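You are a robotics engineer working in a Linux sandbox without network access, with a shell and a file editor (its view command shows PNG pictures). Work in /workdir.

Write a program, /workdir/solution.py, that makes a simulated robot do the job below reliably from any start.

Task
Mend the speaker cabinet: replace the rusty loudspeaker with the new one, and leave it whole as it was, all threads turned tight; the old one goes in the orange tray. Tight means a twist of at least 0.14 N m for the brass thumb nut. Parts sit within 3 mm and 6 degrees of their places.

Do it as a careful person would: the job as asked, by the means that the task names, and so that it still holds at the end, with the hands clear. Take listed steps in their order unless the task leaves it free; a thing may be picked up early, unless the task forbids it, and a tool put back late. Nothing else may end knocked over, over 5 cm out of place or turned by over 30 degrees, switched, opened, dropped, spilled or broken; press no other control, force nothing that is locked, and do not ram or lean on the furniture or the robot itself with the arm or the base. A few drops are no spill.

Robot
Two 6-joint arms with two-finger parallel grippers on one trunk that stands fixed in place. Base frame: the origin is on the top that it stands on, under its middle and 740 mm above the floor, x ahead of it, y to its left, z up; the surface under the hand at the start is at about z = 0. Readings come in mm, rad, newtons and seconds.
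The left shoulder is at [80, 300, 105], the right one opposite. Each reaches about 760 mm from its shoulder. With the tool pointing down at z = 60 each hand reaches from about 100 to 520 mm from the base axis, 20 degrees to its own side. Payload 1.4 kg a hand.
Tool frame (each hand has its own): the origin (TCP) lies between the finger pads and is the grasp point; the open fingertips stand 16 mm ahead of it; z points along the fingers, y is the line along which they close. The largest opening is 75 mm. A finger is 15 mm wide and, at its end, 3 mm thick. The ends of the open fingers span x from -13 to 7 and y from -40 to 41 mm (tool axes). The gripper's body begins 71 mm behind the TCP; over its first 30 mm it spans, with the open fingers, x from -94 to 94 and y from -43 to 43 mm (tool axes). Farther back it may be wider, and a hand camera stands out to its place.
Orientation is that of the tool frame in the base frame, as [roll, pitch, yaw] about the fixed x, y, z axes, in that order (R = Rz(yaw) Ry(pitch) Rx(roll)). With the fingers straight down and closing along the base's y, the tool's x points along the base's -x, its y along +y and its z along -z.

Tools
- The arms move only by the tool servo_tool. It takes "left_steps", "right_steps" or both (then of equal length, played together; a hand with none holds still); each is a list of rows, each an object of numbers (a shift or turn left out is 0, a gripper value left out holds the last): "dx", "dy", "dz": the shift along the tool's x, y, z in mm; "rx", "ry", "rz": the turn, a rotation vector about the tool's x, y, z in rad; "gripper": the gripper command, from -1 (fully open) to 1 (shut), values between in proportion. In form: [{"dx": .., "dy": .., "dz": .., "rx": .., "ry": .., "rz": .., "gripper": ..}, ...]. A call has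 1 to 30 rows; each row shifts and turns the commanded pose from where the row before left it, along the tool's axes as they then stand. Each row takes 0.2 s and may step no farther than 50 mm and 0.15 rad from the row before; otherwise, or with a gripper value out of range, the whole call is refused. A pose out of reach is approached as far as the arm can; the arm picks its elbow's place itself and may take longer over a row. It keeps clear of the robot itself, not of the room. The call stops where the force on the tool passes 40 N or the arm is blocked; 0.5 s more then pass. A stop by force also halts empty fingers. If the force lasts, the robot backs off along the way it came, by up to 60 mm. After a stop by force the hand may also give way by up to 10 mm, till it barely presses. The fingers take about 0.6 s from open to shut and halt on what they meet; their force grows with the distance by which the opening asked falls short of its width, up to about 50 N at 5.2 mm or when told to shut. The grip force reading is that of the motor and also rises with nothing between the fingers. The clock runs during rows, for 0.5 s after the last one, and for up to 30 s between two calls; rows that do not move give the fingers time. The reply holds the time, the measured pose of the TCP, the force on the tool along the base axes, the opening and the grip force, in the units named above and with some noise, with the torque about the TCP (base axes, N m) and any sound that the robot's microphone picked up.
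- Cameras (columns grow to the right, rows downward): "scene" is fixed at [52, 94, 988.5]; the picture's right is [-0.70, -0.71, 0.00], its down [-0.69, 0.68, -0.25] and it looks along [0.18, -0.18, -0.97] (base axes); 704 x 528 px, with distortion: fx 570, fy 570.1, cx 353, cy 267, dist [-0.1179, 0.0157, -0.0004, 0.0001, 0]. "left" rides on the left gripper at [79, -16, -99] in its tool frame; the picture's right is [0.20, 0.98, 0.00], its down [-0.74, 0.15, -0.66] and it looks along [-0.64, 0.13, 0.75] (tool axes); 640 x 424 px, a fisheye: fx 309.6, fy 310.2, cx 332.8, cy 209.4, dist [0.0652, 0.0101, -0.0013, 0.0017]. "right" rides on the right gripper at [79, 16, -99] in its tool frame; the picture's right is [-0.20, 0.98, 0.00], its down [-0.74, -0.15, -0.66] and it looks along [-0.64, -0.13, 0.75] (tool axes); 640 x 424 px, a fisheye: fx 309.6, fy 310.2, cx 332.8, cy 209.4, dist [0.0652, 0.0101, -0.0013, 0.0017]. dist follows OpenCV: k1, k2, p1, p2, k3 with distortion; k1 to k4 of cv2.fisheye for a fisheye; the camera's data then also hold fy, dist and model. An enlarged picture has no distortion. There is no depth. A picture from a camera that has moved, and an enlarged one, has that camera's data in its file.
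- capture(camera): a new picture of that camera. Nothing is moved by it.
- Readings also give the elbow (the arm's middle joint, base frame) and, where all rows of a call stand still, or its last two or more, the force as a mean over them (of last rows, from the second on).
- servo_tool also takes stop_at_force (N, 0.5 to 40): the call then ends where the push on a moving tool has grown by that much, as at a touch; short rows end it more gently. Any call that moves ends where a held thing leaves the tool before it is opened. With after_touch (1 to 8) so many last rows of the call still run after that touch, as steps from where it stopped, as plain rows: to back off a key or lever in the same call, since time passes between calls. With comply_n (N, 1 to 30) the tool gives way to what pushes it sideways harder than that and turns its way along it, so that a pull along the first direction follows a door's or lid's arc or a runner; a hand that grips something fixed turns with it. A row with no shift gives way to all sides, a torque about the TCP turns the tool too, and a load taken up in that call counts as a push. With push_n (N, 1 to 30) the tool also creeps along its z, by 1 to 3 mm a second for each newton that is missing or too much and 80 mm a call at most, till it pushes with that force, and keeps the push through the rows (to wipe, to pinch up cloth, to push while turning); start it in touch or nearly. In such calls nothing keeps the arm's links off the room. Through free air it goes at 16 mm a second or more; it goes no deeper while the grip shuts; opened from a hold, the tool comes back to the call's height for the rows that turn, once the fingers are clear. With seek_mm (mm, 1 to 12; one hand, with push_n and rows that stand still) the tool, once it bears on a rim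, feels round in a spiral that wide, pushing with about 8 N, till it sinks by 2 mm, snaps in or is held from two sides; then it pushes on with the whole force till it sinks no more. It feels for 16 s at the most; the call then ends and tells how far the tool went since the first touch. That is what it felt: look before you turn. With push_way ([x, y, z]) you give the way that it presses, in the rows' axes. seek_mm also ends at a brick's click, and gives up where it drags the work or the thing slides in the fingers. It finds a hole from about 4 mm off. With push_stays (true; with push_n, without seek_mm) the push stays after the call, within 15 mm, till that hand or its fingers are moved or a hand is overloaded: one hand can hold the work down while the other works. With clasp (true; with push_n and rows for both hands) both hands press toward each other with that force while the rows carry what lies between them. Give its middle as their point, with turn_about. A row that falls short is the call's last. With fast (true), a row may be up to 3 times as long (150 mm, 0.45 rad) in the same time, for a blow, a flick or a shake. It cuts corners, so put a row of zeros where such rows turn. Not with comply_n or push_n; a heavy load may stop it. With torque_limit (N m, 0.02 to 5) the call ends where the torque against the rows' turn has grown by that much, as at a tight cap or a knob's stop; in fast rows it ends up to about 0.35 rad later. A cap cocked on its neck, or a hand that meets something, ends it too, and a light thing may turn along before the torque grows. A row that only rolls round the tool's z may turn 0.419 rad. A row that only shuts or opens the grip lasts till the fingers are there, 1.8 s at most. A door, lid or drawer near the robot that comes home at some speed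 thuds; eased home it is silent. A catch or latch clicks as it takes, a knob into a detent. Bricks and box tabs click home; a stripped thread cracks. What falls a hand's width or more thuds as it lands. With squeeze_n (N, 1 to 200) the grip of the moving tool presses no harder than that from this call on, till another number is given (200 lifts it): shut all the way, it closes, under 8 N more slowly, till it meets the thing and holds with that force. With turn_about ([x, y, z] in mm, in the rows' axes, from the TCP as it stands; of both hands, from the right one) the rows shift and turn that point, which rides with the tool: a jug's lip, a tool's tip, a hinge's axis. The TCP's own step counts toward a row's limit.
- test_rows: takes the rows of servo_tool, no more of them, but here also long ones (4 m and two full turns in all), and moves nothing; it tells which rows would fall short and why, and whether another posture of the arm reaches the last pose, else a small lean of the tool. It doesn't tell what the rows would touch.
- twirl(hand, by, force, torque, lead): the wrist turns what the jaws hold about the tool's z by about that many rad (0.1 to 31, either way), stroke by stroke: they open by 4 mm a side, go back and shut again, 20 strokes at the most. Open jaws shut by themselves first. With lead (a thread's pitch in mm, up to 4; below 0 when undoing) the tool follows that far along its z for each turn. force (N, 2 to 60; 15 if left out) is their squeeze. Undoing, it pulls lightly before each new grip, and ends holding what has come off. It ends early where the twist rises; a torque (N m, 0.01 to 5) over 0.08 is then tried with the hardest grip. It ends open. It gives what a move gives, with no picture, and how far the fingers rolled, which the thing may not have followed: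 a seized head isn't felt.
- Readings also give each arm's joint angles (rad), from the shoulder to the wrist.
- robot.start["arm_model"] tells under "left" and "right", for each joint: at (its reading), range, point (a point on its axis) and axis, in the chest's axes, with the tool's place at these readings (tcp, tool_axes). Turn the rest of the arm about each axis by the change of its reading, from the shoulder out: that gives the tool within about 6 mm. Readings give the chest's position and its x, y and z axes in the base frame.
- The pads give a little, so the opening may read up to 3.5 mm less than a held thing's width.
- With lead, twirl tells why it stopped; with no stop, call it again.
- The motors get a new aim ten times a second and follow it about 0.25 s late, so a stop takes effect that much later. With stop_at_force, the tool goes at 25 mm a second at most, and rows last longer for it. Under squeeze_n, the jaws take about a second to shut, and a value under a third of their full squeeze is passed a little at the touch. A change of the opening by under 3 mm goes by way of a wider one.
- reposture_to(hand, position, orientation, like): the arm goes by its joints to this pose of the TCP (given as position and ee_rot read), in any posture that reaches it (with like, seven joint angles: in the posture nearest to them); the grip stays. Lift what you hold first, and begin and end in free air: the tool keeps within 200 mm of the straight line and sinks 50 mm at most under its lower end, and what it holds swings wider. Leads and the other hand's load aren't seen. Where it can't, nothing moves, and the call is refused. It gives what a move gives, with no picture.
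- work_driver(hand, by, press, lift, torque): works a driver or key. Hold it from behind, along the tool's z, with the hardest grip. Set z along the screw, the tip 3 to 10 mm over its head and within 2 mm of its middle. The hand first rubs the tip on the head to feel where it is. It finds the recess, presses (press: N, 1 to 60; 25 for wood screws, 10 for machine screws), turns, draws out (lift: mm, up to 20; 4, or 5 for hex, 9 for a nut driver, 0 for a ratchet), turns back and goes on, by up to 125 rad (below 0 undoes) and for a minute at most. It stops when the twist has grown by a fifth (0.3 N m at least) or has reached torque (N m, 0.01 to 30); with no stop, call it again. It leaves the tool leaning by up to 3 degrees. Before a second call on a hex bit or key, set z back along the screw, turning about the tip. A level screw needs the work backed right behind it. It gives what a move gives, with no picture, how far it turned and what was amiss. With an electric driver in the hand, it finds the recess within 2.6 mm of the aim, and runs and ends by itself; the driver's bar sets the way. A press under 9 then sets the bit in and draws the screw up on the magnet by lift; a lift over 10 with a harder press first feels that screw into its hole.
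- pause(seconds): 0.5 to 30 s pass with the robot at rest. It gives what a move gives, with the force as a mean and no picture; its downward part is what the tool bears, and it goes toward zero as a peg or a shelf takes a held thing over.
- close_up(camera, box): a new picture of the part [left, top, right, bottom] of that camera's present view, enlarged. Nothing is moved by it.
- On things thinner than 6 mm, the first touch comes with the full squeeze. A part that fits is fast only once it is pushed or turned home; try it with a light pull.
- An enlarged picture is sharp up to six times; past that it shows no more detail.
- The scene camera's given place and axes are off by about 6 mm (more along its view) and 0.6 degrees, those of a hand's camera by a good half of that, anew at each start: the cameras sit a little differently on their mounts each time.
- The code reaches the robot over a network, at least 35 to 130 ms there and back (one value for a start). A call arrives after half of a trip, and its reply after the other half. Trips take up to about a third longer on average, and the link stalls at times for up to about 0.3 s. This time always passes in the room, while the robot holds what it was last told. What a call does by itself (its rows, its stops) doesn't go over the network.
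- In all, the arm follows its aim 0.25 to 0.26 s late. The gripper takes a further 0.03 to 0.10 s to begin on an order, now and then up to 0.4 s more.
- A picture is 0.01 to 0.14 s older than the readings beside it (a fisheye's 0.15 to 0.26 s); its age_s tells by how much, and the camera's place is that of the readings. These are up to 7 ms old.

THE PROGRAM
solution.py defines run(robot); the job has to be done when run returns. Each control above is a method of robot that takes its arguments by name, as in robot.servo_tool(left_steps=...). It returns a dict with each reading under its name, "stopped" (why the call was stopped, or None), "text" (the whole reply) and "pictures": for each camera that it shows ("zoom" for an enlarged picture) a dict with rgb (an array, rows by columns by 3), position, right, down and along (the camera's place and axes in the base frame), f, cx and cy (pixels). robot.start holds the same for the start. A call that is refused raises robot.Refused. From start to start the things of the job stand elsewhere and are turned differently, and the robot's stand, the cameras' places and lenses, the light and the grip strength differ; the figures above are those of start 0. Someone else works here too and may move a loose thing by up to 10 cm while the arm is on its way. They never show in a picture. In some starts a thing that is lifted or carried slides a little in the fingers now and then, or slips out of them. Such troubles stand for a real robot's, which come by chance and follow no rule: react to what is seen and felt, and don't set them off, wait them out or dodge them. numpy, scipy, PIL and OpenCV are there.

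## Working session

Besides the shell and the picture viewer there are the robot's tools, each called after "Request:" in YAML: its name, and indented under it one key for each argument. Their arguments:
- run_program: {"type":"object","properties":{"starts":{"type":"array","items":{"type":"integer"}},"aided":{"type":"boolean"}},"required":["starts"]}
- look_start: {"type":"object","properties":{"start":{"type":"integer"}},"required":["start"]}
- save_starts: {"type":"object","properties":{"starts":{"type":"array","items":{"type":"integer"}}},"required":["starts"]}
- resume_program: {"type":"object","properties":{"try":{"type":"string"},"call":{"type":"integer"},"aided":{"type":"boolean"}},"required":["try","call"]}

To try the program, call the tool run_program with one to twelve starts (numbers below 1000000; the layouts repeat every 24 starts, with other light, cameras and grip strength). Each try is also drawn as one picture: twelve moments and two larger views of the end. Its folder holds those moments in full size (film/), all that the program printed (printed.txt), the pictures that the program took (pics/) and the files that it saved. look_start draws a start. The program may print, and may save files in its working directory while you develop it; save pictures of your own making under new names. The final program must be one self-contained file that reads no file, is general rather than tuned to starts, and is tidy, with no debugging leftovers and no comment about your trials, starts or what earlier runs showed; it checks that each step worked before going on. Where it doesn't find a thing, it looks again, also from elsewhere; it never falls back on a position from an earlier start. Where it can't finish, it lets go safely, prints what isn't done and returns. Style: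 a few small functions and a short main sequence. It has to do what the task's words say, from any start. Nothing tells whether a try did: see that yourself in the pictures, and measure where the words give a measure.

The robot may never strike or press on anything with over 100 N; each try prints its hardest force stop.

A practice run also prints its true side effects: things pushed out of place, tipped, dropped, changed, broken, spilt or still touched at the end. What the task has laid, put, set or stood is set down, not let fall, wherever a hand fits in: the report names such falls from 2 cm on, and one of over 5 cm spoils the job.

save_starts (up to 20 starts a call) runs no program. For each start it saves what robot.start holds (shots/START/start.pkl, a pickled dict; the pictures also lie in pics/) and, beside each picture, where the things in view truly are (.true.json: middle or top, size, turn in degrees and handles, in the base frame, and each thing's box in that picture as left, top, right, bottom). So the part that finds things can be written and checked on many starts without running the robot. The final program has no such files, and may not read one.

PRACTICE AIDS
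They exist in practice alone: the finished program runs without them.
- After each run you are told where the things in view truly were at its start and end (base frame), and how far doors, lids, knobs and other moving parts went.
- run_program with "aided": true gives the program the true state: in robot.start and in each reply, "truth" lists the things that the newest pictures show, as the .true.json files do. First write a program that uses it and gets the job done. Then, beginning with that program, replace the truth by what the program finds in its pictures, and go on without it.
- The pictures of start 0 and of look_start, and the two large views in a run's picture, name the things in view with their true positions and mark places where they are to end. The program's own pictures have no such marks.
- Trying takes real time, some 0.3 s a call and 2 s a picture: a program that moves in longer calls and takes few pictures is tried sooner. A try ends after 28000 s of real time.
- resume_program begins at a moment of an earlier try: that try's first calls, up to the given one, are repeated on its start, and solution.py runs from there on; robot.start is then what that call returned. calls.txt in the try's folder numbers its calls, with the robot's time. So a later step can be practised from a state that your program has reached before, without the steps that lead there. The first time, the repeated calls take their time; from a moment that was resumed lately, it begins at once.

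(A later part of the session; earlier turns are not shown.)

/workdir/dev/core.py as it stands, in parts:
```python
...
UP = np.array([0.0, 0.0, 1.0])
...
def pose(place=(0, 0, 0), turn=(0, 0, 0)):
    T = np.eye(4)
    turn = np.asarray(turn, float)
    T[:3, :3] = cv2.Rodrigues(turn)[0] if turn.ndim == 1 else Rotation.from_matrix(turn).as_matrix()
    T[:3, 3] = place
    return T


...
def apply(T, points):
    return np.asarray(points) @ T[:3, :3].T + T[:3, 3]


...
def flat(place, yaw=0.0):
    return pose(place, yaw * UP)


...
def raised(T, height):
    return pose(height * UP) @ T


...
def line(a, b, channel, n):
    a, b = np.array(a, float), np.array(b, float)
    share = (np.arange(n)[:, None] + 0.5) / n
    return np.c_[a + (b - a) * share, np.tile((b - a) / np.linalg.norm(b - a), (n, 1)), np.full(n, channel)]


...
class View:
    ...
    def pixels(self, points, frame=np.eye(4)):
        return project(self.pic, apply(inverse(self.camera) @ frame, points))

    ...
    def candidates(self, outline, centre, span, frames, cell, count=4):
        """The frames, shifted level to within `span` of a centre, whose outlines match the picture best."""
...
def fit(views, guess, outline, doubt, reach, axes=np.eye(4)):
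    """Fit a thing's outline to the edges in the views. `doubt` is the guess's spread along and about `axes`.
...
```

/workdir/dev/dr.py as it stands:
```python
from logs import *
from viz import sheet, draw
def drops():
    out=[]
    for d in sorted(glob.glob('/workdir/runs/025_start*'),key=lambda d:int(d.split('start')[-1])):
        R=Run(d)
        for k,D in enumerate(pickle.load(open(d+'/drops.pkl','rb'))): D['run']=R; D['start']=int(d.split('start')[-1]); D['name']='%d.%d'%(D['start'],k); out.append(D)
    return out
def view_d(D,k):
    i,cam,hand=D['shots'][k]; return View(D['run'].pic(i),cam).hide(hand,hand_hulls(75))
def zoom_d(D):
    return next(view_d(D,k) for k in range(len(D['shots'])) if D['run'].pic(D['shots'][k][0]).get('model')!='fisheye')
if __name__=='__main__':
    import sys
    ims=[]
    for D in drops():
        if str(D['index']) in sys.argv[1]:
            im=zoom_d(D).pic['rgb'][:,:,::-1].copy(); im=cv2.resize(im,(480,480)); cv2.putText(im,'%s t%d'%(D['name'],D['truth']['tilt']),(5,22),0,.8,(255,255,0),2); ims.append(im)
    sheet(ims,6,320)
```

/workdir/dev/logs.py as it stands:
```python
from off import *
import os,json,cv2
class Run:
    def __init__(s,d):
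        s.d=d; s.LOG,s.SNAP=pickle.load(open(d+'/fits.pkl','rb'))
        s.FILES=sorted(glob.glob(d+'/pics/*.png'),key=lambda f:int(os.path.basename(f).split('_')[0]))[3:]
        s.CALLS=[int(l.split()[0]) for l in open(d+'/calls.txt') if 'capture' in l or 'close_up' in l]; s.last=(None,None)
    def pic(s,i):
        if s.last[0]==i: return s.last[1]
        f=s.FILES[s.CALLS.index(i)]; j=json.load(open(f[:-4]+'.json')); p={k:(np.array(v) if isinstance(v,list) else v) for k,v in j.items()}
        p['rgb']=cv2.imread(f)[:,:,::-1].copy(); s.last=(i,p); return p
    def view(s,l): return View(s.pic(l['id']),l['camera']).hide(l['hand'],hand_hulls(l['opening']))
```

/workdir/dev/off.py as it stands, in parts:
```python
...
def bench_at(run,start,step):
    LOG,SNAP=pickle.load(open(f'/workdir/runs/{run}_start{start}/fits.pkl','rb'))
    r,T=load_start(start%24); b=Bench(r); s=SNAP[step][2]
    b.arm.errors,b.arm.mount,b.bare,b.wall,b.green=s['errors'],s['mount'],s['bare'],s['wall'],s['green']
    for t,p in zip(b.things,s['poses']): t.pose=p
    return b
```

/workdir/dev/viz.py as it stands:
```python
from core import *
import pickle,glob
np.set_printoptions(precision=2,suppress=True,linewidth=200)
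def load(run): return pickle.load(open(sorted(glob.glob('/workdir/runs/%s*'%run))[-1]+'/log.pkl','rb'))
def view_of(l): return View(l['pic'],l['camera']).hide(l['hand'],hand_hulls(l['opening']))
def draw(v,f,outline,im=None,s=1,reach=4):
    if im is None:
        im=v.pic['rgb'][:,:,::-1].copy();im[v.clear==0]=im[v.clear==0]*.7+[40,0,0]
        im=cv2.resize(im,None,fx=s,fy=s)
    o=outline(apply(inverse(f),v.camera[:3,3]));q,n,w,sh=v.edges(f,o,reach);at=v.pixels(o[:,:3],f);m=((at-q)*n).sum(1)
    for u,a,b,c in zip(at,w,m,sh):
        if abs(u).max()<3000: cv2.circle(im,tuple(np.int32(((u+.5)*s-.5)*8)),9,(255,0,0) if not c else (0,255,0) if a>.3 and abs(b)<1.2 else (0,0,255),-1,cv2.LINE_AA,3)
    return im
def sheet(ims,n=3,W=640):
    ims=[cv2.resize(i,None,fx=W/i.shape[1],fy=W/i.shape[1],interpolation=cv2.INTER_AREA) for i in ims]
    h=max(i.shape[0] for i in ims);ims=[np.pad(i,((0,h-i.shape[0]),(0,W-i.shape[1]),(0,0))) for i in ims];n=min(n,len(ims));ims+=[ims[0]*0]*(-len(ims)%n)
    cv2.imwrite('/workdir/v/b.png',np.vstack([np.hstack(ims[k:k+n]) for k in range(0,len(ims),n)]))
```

View /workdir/v/b.png

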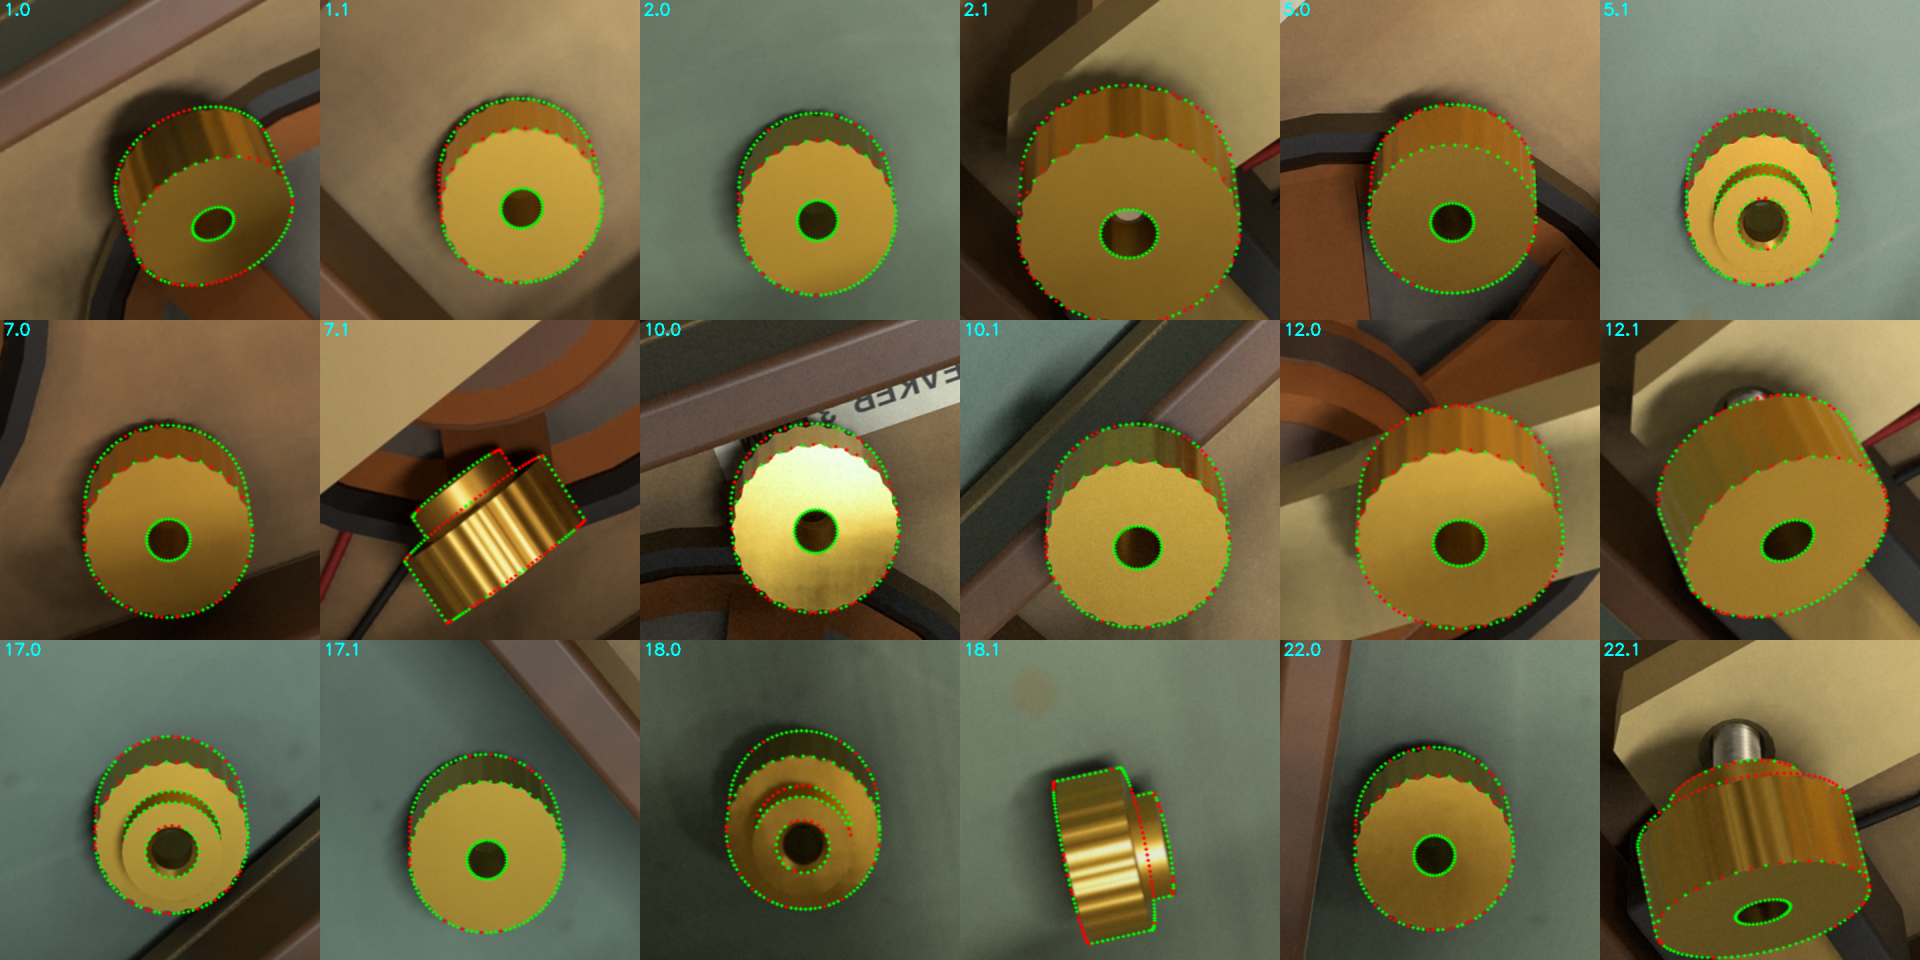

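```bash
cd /workdir/dev; cat > h2.py <<'E'
from dr import *
import sys,time
from multiprocessing import Pool
def attitudes(thing,step):
    if any(thing.half): turns=[(yaw,tilt) for tilt in (0,.15,.3) for yaw in np.arange(0,6.28 if tilt else 3.14,.06)]
    else: turns=[(yaw,tilt) for tilt in np.arange(0,3.15 if thing.radius<20 else .9,step) for yaw in np.arange(0,6.28,6.283/max(round(6.283*np.sin(tilt)/step),1))]
    return [flat((0,0,0),yaw)@pose(turn=(0,tilt,0))@pose(-thing.height/2*UP) for yaw,tilt in turns]
DD=drops(); b=bench_at('023',15,5)
def job(a):
    n,k=a; D=DD[n]; thing=b.things[D['index']]; t=D['truth']; v=view_d(D,k)
    if v.pic.get('model')!='fisheye': return None
    t0=time.time(); rng=np.random.default_rng(n*10+k); c=np.r_[t['centre'][:2]+rng.uniform(-30,30,2),0]
    F=[raised(A,h) for A in attitudes(thing,np.pi/6 if thing.radius<20 else .2) for h in thing.height/2+np.array([0,15,32,52])]
    found=v.candidates(thing.outline,c,100,F,thing.cell,20); t1=time.time()
    R=[fit([v],g,thing.outline,[5,5,5,.12,.12,.05 if any(thing.half) else 1e-4],9 if thing.radius<20 else 14,pose(thing.height/2*UP)) for g,m in found]
    E=[apply(f,thing.height/2*UP)-t['centre'] for f,s in R]; good=[np.linalg.norm(e[:2])<10 and abs(e[2])<15 for e in E]
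    i=int(np.argmax([s for f,s in R])); f,s=R[i]
    return n,'%s%.2f/%d(%d,%.2f,z%+.0f)'%('' if good[i] else 'X',s,round(np.degrees(np.arccos(f[2,2]))),good.index(True) if any(good) else -1,max([r[1] for r,g in zip(R,good) if g!=good[i]],default=0),E[i][2]),time.time()-t0
if __name__=='__main__':
    cv2.setNumThreads(1)
    J=[(n,k) for n,D in enumerate(DD) if str(D['index']) in sys.argv[1] for k in range(len(D['shots']))]
    with Pool(os.cpu_count()) as p: out=[r for r in p.map(job,J,1) if r]
    for n in sorted({r[0] for r in out}): print(DD[n]['name'],'t',DD[n]['truth']['tilt'],*[r[1] for r in out if r[0]==n])
    print('time',np.mean([r[2] for r in out]))
E
nproc; export OMP_NUM_THREADS=1; python3 h2.py 56; python3 h2.py 2; python3 h2.py 34
```

```text
2
1.0 t 20 X0.91/4(4,0.79,z+34) 0.86/16(0,0.82,z-0) 0.83/17(2,0.79,z+4) 0.94/20(6,0.91,z+9) 0.93/22(2,0.87,z+2) X0.93/4(2,0.91,z+37)
1.1 t 0 0.93/4(0,0.89,z-3) 0.91/7(0,0.87,z+0) 0.90/3(0,0.86,z+3) 0.96/2(0,0.86,z-3) 1.00/3(0,0.85,z-4) 1.00/4(0,0.85,z-2)
2.0 t 0 0.98/10(0,0.00,z+1) 0.99/11(0,0.00,z-0) 1.00/4(0,0.00,z-0) 1.00/2(0,0.67,z-6) 1.00/4(0,0.50,z-6) 1.00/6(0,0.84,z+5)
2.1 t 0 0.98/7(0,0.62,z+2) 0.87/3(0,0.60,z+3) X0.98/6(4,0.88,z-54) 0.94/8(1,0.81,z-3) 0.94/2(0,0.61,z-0) X1.00/1(-1,0.00,z-63)
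5.0 t 8 0.94/7(0,0.89,z+5) X0.98/1(3,0.95,z+38) 0.93/13(0,0.75,z+12) 0.89/9(1,0.86,z+6) 0.94/12(0,0.79,z-2) X0.99/1(4,0.90,z+35)
5.1 t 180 0.98/4(0,0.53,z-0) 0.94/6(0,0.54,z+1) 0.96/177(0,0.63,z-3) 0.96/14(0,0.72,z+5) 0.97/22(1,0.82,z-2) 0.95/17(0,0.65,z+1)
7.0 t 0 0.90/3(0,0.84,z+4) 1.00/3(0,0.00,z+2) 0.89/5(0,0.84,z+9) 0.92/8(1,0.88,z-1) 0.90/6(1,0.89,z+12) X0.65/80(-1,0.00,z+4)
7.1 t 72 X0.91/2(-1,0.00,z-7) X0.78/4(1,0.69,z-27) X0.88/5(-1,0.00,z+0) X0.89/6(-1,0.00,z+5) X0.81/8(-1,0.00,z-4) X0.68/153(2,0.54,z-21)
10.0 t 8 0.92/4(0,0.75,z+1) 0.98/30(0,0.86,z+6) X0.74/106(-1,0.00,z-7) 0.88/38(0,0.85,z+4) X0.92/2(-1,0.00,z+43) X0.98/1(-1,0.00,z+43)
10.1 t 0 0.95/4(0,0.89,z+10) 1.00/9(0,0.40,z+3) 0.97/7(0,0.80,z+6) X0.98/6(2,0.94,z-11) 0.96/4(0,0.93,z+3) 1.00/2(0,0.81,z-3)
12.0 t 0 0.98/8(0,0.92,z-8) 0.87/2(0,0.60,z-5) X0.91/2(1,0.88,z-4) X0.88/101(-1,0.00,z-27) 0.99/3(0,0.79,z-6) 0.96/4(0,0.74,z-3)
12.1 t 21 0.86/19(0,0.76,z-0) 0.82/22(0,0.61,z+4) X0.88/8(0,0.84,z-11) X0.99/1(17,0.92,z-13) 0.93/20(0,0.77,z-7) 0.86/19(0,0.71,z-3)
17.0 t 180 0.99/6(0,0.86,z-0) 0.98/174(0,0.74,z-1) 0.98/6(0,0.54,z+2) 0.90/147(0,0.83,z+4) 1.00/6(0,0.96,z+3) 0.96/176(0,0.55,z-2)
17.1 t 0 0.90/6(0,0.86,z+9) 1.00/5(0,0.86,z+1) 1.00/4(0,0.00,z-2) 1.00/9(0,0.82,z-2) 1.00/3(0,0.87,z-2) 1.00/5(0,0.42,z-4)
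18.0 t 180 0.98/6(0,0.53,z-4) 0.94/158(0,0.53,z+6) 0.93/156(0,0.61,z+11) 0.96/16(0,0.64,z-7) 0.96/17(0,0.55,z-0) X0.66/98(-1,0.00,z+58)
18.1 t 90 0.78/81(0,0.52,z-2) 0.83/82(0,0.72,z-8) 0.88/91(0,0.66,z-2) X0.70/152(1,0.66,z-10) 0.81/89(0,0.61,z-3) X0.85/59(0,0.73,z+26)
22.0 t 0 0.86/24(0,0.00,z-2) 1.00/4(0,0.55,z-0) 1.00/3(0,0.78,z-1) 1.00/1(0,0.83,z-3) 0.92/2(0,0.72,z-5) X0.58/71(-1,0.00,z+50)
22.1 t 32 0.90/31(0,0.68,z-3) 0.92/26(0,0.51,z-8) X0.92/67(0,0.77,z-71) X0.86/57(-1,0.00,z-11) 0.89/31(11,0.69,z-3) 0.92/31(0,0.80,z-3)
time 1.70015271725478
1.2 t 0 0.81/4(0,0.59,z-0) 0.81/2(2,0.63,z+0) 0.80/4(0,0.64,z+5) 0.86/10(0,0.79,z+11) 0.82/4(0,0.66,z+1) 0.78/6(0,0.63,z+3)
2.2 t 0 X0.69/17(3,0.42,z-52) 0.72/10(0,0.69,z+7) X0.74/23(13,0.53,z-37) X0.78/12(-1,0.00,z-50) X0.62/11(-1,0.00,z-32) X0.72/5(0,0.53,z+4)
5.2 t 0 0.83/3(0,0.69,z+0) 0.86/2(0,0.66,z-0) X0.80/15(0,0.73,z+32) 0.81/4(0,0.77,z+1) 0.89/4(0,0.71,z+1) 0.84/5(0,0.59,z-1)
7.2 t 0 X0.63/2(1,0.60,z+1) 0.84/4(0,0.63,z+5) 0.74/4(1,0.60,z+0) X0.62/8(3,0.56,z+30) 0.59/4(2,0.54,z+1) 0.87/3(0,0.70,z+0)
10.2 t 0 0.81/4(0,0.68,z+0) 0.80/12(0,0.59,z-3) 0.82/7(0,0.65,z-2) 0.72/13(0,0.67,z+0) 0.88/3(0,0.75,z+1) 0.86/3(0,0.76,z+0)
12.2 t 8 X0.72/22(0,0.58,z+22) X0.84/9(5,0.74,z-12) X0.64/4(-1,0.00,z-14) X0.83/10(2,0.75,z+3) X0.80/10(4,0.69,z-30) X0.70/25(0,0.69,z-30)
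17.2 t 0 0.78/3(0,0.74,z+1) X0.67/17(0,0.59,z-33) 0.80/3(0,0.70,z+1) 0.77/2(0,0.71,z+2) 0.80/4(0,0.67,z+3) 0.76/8(0,0.67,z-2)
18.2 t 0 0.76/3(0,0.71,z+1) 0.79/4(0,0.63,z+2) 0.72/3(0,0.64,z-1) 0.77/1(0,0.66,z-0) 0.83/5(0,0.68,z-6) 0.82/8(0,0.68,z+4)
22.2 t 86 X0.64/17(-1,0.00,z-16) X0.67/17(-1,0.00,z-14) X0.71/9(-1,0.00,z-20) X0.81/11(-1,0.00,z+19) X0.61/17(-1,0.00,z+25) X0.65/2(-1,0.00,z+22)
time 2.915883267367328
1.3 t 0 0.83/1(0,0.62,z+1) 0.74/4(0,0.49,z-2) 0.84/1(0,0.41,z+1) 0.84/1(0,0.42,z+1) 0.76/1(0,0.56,z+1) X0.40/19(-1,0.00,z+47)
1.4 t 26 0.77/25(0,0.44,z+1) 0.83/26(0,0.37,z+1) 0.78/25(0,0.45,z+1) 0.78/25(1,0.64,z+1) 0.78/25(0,0.48,z+0) 0.83/25(0,0.40,z+1)
2.3 t 0 X0.57/50(10,0.42,z-12) X0.56/45(5,0.43,z+17) X0.55/47(5,0.35,z-16) X0.59/47(-1,0.00,z-10) X0.47/47(18,0.32,z-9) X0.53/50(12,0.46,z+22)
2.4 t 33 0.89/33(0,0.47,z+1) 0.73/32(0,0.33,z-0) 0.80/32(0,0.39,z+0) 0.87/33(0,0.65,z+0) 0.85/34(0,0.49,z+1) 0.77/32(0,0.49,z-1)
5.3 t 18 0.90/19(0,0.54,z+1) 0.87/18(0,0.51,z+1) 0.89/18(0,0.47,z+1) 0.81/19(0,0.48,z+0) 0.82/18(0,0.63,z+1) X0.59/11(5,0.54,z+41)
5.4 t 126 X0.54/16(6,0.31,z+32) 0.45/35(2,0.38,z+3) X0.50/49(4,0.43,z+28) X0.56/43(18,0.50,z+7) X0.59/47(-1,0.00,z-3) X0.54/55(6,0.31,z-8)
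7.3 t 0 0.89/1(0,0.62,z+2) 0.89/1(0,0.47,z+1) 0.86/1(0,0.40,z+1) 0.89/1(0,0.41,z+1) 0.82/0(0,0.55,z+1) X0.34/35(-1,0.00,z+10)
7.4 t 177 X0.47/2(-1,0.00,z+12) X0.55/37(-1,0.00,z+3) X0.49/43(7,0.28,z+42) X0.54/36(19,0.30,z+23) X0.40/11(3,0.29,z+27) X0.45/8(4,0.36,z+22)
10.3 t 44 0.86/44(0,0.51,z-0) X0.56/43(3,0.43,z+18) X0.70/46(1,0.44,z-6) X0.75/40(8,0.57,z-29) 0.82/43(0,0.71,z-0) 0.60/41(2,0.55,z-5)
10.4 t 44 0.88/44(1,0.59,z+0) 0.82/43(0,0.39,z+0) X0.91/43(0,0.87,z-0) X0.87/43(1,0.85,z-1) 0.83/44(0,0.76,z+0) X0.91/43(0,0.88,z-1)
12.3 t 6 0.85/6(0,0.48,z-0) 0.58/3(1,0.46,z+3) X0.55/47(0,0.54,z+17) 0.65/9(0,0.58,z-11) 0.62/5(0,0.61,z-6) 0.86/6(0,0.54,z-1)
12.4 t 11 0.87/10(0,0.35,z+1) 0.84/12(0,0.42,z+1) 0.48/14(0,0.45,z-5) 0.84/10(0,0.53,z+0) 0.83/11(0,0.48,z+0) 0.66/6(0,0.44,z-6)
17.3 t 0 0.63/2(0,0.52,z+8) 0.89/1(0,0.55,z+1) 0.87/1(0,0.64,z+1) 0.81/2(0,0.56,z-3) 0.67/3(0,0.62,z+3) X0.59/37(0,0.54,z-12)
17.4 t 13 0.83/13(0,0.42,z+0) 0.60/9(0,0.36,z-3) X0.44/45(0,0.44,z-26) 0.56/24(0,0.52,z-3) 0.82/13(0,0.49,z+1) 0.88/14(0,0.49,z-0)
18.3 t 44 0.88/43(0,0.45,z+0) X0.42/30(1,0.36,z-25) 0.49/39(0,0.40,z+12) X0.57/39(0,0.53,z-38) X0.67/44(3,0.64,z-19) X0.46/31(-1,0.00,z-26)
18.4 t 38 X0.78/44(1,0.52,z-3) 0.52/36(0,0.33,z-8) 0.89/37(0,0.36,z+1) 0.79/38(0,0.56,z+1) 0.79/37(0,0.49,z+1) 0.81/37(1,0.52,z-0)
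22.3 t 6 0.89/6(0,0.55,z+0) 0.65/4(0,0.52,z+9) 0.66/10(0,0.62,z-1) 0.83/7(1,0.67,z-0) 0.88/6(0,0.79,z+0) 0.89/6(0,0.62,z-1)
22.4 t 38 0.55/38(0,0.49,z-6) 0.51/38(0,0.46,z-8) 0.86/38(15,0.53,z+0) 0.81/37(0,0.68,z-0) 0.85/37(0,0.57,z+0) X0.85/6(4,0.79,z-25)
time 1.0010203145168446
```

```bash
cd /workdir/dev; cat > h3.py <<'E'
from dr import *
import sys,time
from multiprocessing import Pool
from h2 import attitudes,DD,b
def job(a):
    n,k,k2=a; D=DD[n]; thing=b.things[D['index']]; t=D['truth']; V=[view_d(D,k),view_d(D,k2)]
    t0=time.time(); rng=np.random.default_rng(n*10+k); c=np.r_[t['centre'][:2]+rng.uniform(-30,30,2),0]
    F=[raised(A,h) for A in attitudes(thing,np.pi/6 if thing.radius<20 else .2) for h in thing.height/2+np.array([0,15,32,52])]
    found=[g for v in V for g in v.candidates(thing.outline,c,100,F,thing.cell,15)]; t1=time.time()
    doubt=[8,8,8,.04,.12,.05] if any(thing.half) else [8,8,8,.12,.12,1e-4]; axes=pose(thing.height/2*UP)
    R=[fit(V,g,thing.outline,doubt,20,axes) for g,m in found]
    for rep in range(2):
        R=sorted(R,key=lambda r:-r[1]); R[:6]=[max(r,fit(V,r[0],thing.outline,doubt,14,axes),key=lambda r:r[1]) for r in R[:6]]
    E=[apply(f,thing.height/2*UP)-t['centre'] for f,s in R]; good=[np.linalg.norm(e[:2])<8 and abs(e[2])<8 for e in E]
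    i=int(np.argmax([s for f,s in R])); f,s=R[i]
    return n,'%s%.2f/%d(%.2f,z%+.0f)'%('' if good[i] else 'X',s,round(np.degrees(np.arccos(f[2,2]))),max([r[1] for r,g in zip(R,good) if g!=good[i]],default=0),E[i][2]),time.time()-t0
if __name__=='__main__':
    cv2.setNumThreads(1); J=[]
    for n,D in enumerate(DD):
        if str(D['index']) in sys.argv[1]:
            K=[k for k in range(len(D['shots'])) if D['run'].pic(D['shots'][k][0]).get('model')=='fisheye']
            J+=[(n,p,q) for p,q in list(zip(K,K[1:]))[:4]]
    with Pool(2) as p: out=[r for r in p.map(job,J,1) if r]
    for n in sorted({r[0] for r in out}): print(DD[n]['name'],'t',DD[n]['truth']['tilt'],*[r[1] for r in out if r[0]==n])
    print('time',np.mean([r[2] for r in out]))
E
export OMP_NUM_THREADS=1; python3 h3.py 2; python3 h3.py 34;  timeout 300 python3 h3.py 56
```

```text
1.2 t 0 0.75/3(0.40,z+1) 0.82/3(0.56,z+0) 0.77/2(0.50,z-2) 0.81/1(0.56,z+0)
2.2 t 0 X0.59/1(0.37,z+2) X0.63/8(0.00,z+9) X0.58/13(0.00,z-59) X0.60/7(0.59,z-33)
5.2 t 0 0.76/3(0.56,z+2) 0.83/2(0.52,z+0) X0.76/12(0.71,z+21) 0.74/0(0.60,z-5)
7.2 t 0 0.75/1(0.51,z+2) 0.78/0(0.61,z+1) 0.64/3(0.59,z-2) 0.57/1(0.56,z-3)
10.2 t 0 0.70/1(0.57,z+2) 0.74/1(0.53,z+1) 0.79/4(0.58,z-6) 0.84/3(0.61,z-0)
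12.2 t 8 0.63/10(0.52,z+3) 0.71/8(0.53,z+2) 0.66/10(0.54,z+0) X0.81/4(0.66,z-10)
17.2 t 0 0.76/1(0.62,z+1) 0.78/1(0.54,z+1) 0.68/3(0.61,z-1) 0.62/8(0.56,z-1)
18.2 t 0 0.75/1(0.54,z+1) 0.61/1(0.48,z+2) 0.73/3(0.60,z-0) 0.78/3(0.62,z-1)
22.2 t 86 X0.69/5(0.00,z+9) X0.52/5(0.38,z-1) X0.62/8(0.00,z-22) X0.60/3(0.00,z-5)
time 16.21563517385059
1.3 t 0 0.86/0(0.46,z+0) 0.88/1(0.64,z+1) 0.85/1(0.38,z+1) 0.77/1(0.40,z-1)
1.4 t 26 0.74/25(0.32,z+0) 0.74/25(0.29,z+1) 0.77/25(0.36,z+1) 0.76/25(0.40,z+0)
2.3 t 0 0.41/6(0.39,z+8) 0.44/9(0.40,z+6) X0.44/46(0.33,z-7) X0.47/44(0.00,z+9)
2.4 t 33 0.73/33(0.39,z+1) 0.75/33(0.34,z+1) 0.83/32(0.49,z-0) 0.89/32(0.62,z-1)
5.3 t 18 0.62/18(0.38,z+3) 0.88/18(0.37,z+2) 0.80/18(0.37,z+2) 0.80/18(0.49,z-0)
5.4 t 126 X0.35/16(0.00,z+32) X0.49/43(0.26,z+27) X0.39/46(0.30,z+35) X0.56/42(0.25,z+8)
7.3 t 0 0.89/1(0.46,z+2) 0.88/1(0.39,z+2) 0.87/1(0.42,z+0) 0.78/1(0.40,z-1)
7.4 t 177 X0.37/52(0.19,z-22) X0.44/41(0.21,z-1) X0.43/3(0.00,z+12) X0.46/45(0.00,z+66)
10.3 t 44 0.66/44(0.41,z+1) X0.41/50(0.39,z-30) 0.78/43(0.68,z+0) 0.78/43(0.75,z-0)
10.4 t 44 X0.88/44(0.72,z+1) X0.85/43(0.83,z-0) 0.85/44(0.83,z-0) X0.88/43(0.83,z-2)
12.3 t 6 0.81/6(0.44,z+1) 0.48/3(0.48,z+4) X0.53/44(0.42,z-47) 0.87/6(0.52,z-1)
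12.4 t 11 0.73/11(0.31,z+1) 0.75/11(0.36,z+1) 0.82/11(0.40,z+0) 0.79/10(0.42,z-0)
17.3 t 0 0.81/1(0.46,z+0) 0.80/0(0.47,z+2) 0.83/1(0.48,z+0) 0.82/1(0.69,z-0)
17.4 t 13 0.83/14(0.32,z+1) 0.81/14(0.31,z+1) 0.84/14(0.46,z+0) 0.79/13(0.40,z+1)
18.3 t 44 X0.40/46(0.00,z-11) 0.63/43(0.44,z+2) 0.74/44(0.43,z+1) X0.57/41(0.56,z-30)
18.4 t 38 0.83/37(0.80,z+1) X0.85/43(0.84,z-3) 0.79/37(0.35,z+2) X0.58/42(0.57,z-8)
22.3 t 6 0.89/6(0.47,z+1) 0.90/6(0.45,z+1) 0.85/7(0.57,z+0) 0.84/6(0.75,z+1)
22.4 t 38 0.74/38(0.43,z+1) X0.90/6(0.82,z-25) X0.80/7(0.79,z-26) 0.84/37(0.62,z-0)
time 6.203337560097377
Still running in the background as job /tmp/bash_jobs.1000/bd1a4959cda4 (pid 5556).
```

```bash
cat /tmp/bash_jobs.1000/bd1a4959cda4/rc; tail -20 /tmp/bash_jobs.1000/bd1a4959cda4/stdout
```

```text
124
time 16.21563517385059
1.3 t 0 0.86/0(0.46,z+0) 0.88/1(0.64,z+1) 0.85/1(0.38,z+1) 0.77/1(0.40,z-1)
1.4 t 26 0.74/25(0.32,z+0) 0.74/25(0.29,z+1) 0.77/25(0.36,z+1) 0.76/25(0.40,z+0)
2.3 t 0 0.41/6(0.39,z+8) 0.44/9(0.40,z+6) X0.44/46(0.33,z-7) X0.47/44(0.00,z+9)
2.4 t 33 0.73/33(0.39,z+1) 0.75/33(0.34,z+1) 0.83/32(0.49,z-0) 0.89/32(0.62,z-1)
5.3 t 18 0.62/18(0.38,z+3) 0.88/18(0.37,z+2) 0.80/18(0.37,z+2) 0.80/18(0.49,z-0)
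5.4 t 126 X0.35/16(0.00,z+32) X0.49/43(0.26,z+27) X0.39/46(0.30,z+35) X0.56/42(0.25,z+8)
7.3 t 0 0.89/1(0.46,z+2) 0.88/1(0.39,z+2) 0.87/1(0.42,z+0) 0.78/1(0.40,z-1)
7.4 t 177 X0.37/52(0.19,z-22) X0.44/41(0.21,z-1) X0.43/3(0.00,z+12) X0.46/45(0.00,z+66)
10.3 t 44 0.66/44(0.41,z+1) X0.41/50(0.39,z-30) 0.78/43(0.68,z+0) 0.78/43(0.75,z-0)
10.4 t 44 X0.88/44(0.72,z+1) X0.85/43(0.83,z-0) 0.85/44(0.83,z-0) X0.88/43(0.83,z-2)
12.3 t 6 0.81/6(0.44,z+1) 0.48/3(0.48,z+4) X0.53/44(0.42,z-47) 0.87/6(0.52,z-1)
12.4 t 11 0.73/11(0.31,z+1) 0.75/11(0.36,z+1) 0.82/11(0.40,z+0) 0.79/10(0.42,z-0)
17.3 t 0 0.81/1(0.46,z+0) 0.80/0(0.47,z+2) 0.83/1(0.48,z+0) 0.82/1(0.69,z-0)
17.4 t 13 0.83/14(0.32,z+1) 0.81/14(0.31,z+1) 0.84/14(0.46,z+0) 0.79/13(0.40,z+1)
18.3 t 44 X0.40/46(0.00,z-11) 0.63/43(0.44,z+2) 0.74/44(0.43,z+1) X0.57/41(0.56,z-30)
18.4 t 38 0.83/37(0.80,z+1) X0.85/43(0.84,z-3) 0.79/37(0.35,z+2) X0.58/42(0.57,z-8)
22.3 t 6 0.89/6(0.47,z+1) 0.90/6(0.45,z+1) 0.85/7(0.57,z+0) 0.84/6(0.75,z+1)
22.4 t 38 0.74/38(0.43,z+1) X0.90/6(0.82,z-25) X0.80/7(0.79,z-26) 0.84/37(0.62,z-0)
time 6.203337560097377
```

```bash
cd /workdir/dev; cat > b1.py <<'E'
from dr import *
DD={D['name']:D for D in drops()}
def box(im,v,F,c,h,z0,z1,s):
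    P=np.array([(c[0]+a*h[0],c[1]+b*h[1],z) for z in (z0,z1) for a,b in ((-1,-1),(1,-1),(1,1),(-1,1))],float); p=np.int32((v.pixels(P,F)+.5)*s)
    for i,j in [(k,(k+1)%4) for k in range(4)]+[(4+k,4+(k+1)%4) for k in range(4)]+[(k,k+4) for k in range(4)]: cv2.line(im,tuple(p[i]),tuple(p[j]),(0,255,255),1,cv2.LINE_AA)
ims=[]
for name,k in [('18.3',0),('18.3',1),('22.3',0),('22.3',2),('18.2',2),('12.3',1)]:
    D=DD[name]; v=view_d(D,k); F,sc=fit([v],D['snap']['poses'][0],cabinet_outline,[5,5,2,.02,.02,.05],14); s=4
    im=cv2.resize(v.pic['rgb'][:,:,::-1],None,fx=s,fy=s,interpolation=cv2.INTER_CUBIC)
    box(im,v,F,(84,28),(11,20),12,40,s); box(im,v,F,(60,0),(5.5,5.5),12,49.3,s)
    c=np.int32(v.pixels(np.array([[80,15,30.]]),F)[0]*s); r=300; ims.append(np.pad(im,((r,r),(r,r),(0,0)))[max(c[1],0):max(c[1],0)+2*r,max(c[0],0):max(c[0],0)+2*r].copy()); print(sc)
sheet(ims,3,600)
E
timeout 100 python3 b1.py
```

```text
0.7842339034629079
0.7584898831551535
0.7812872873225682
0.8604915917164995
0.76759064
0.7974989273968864
```

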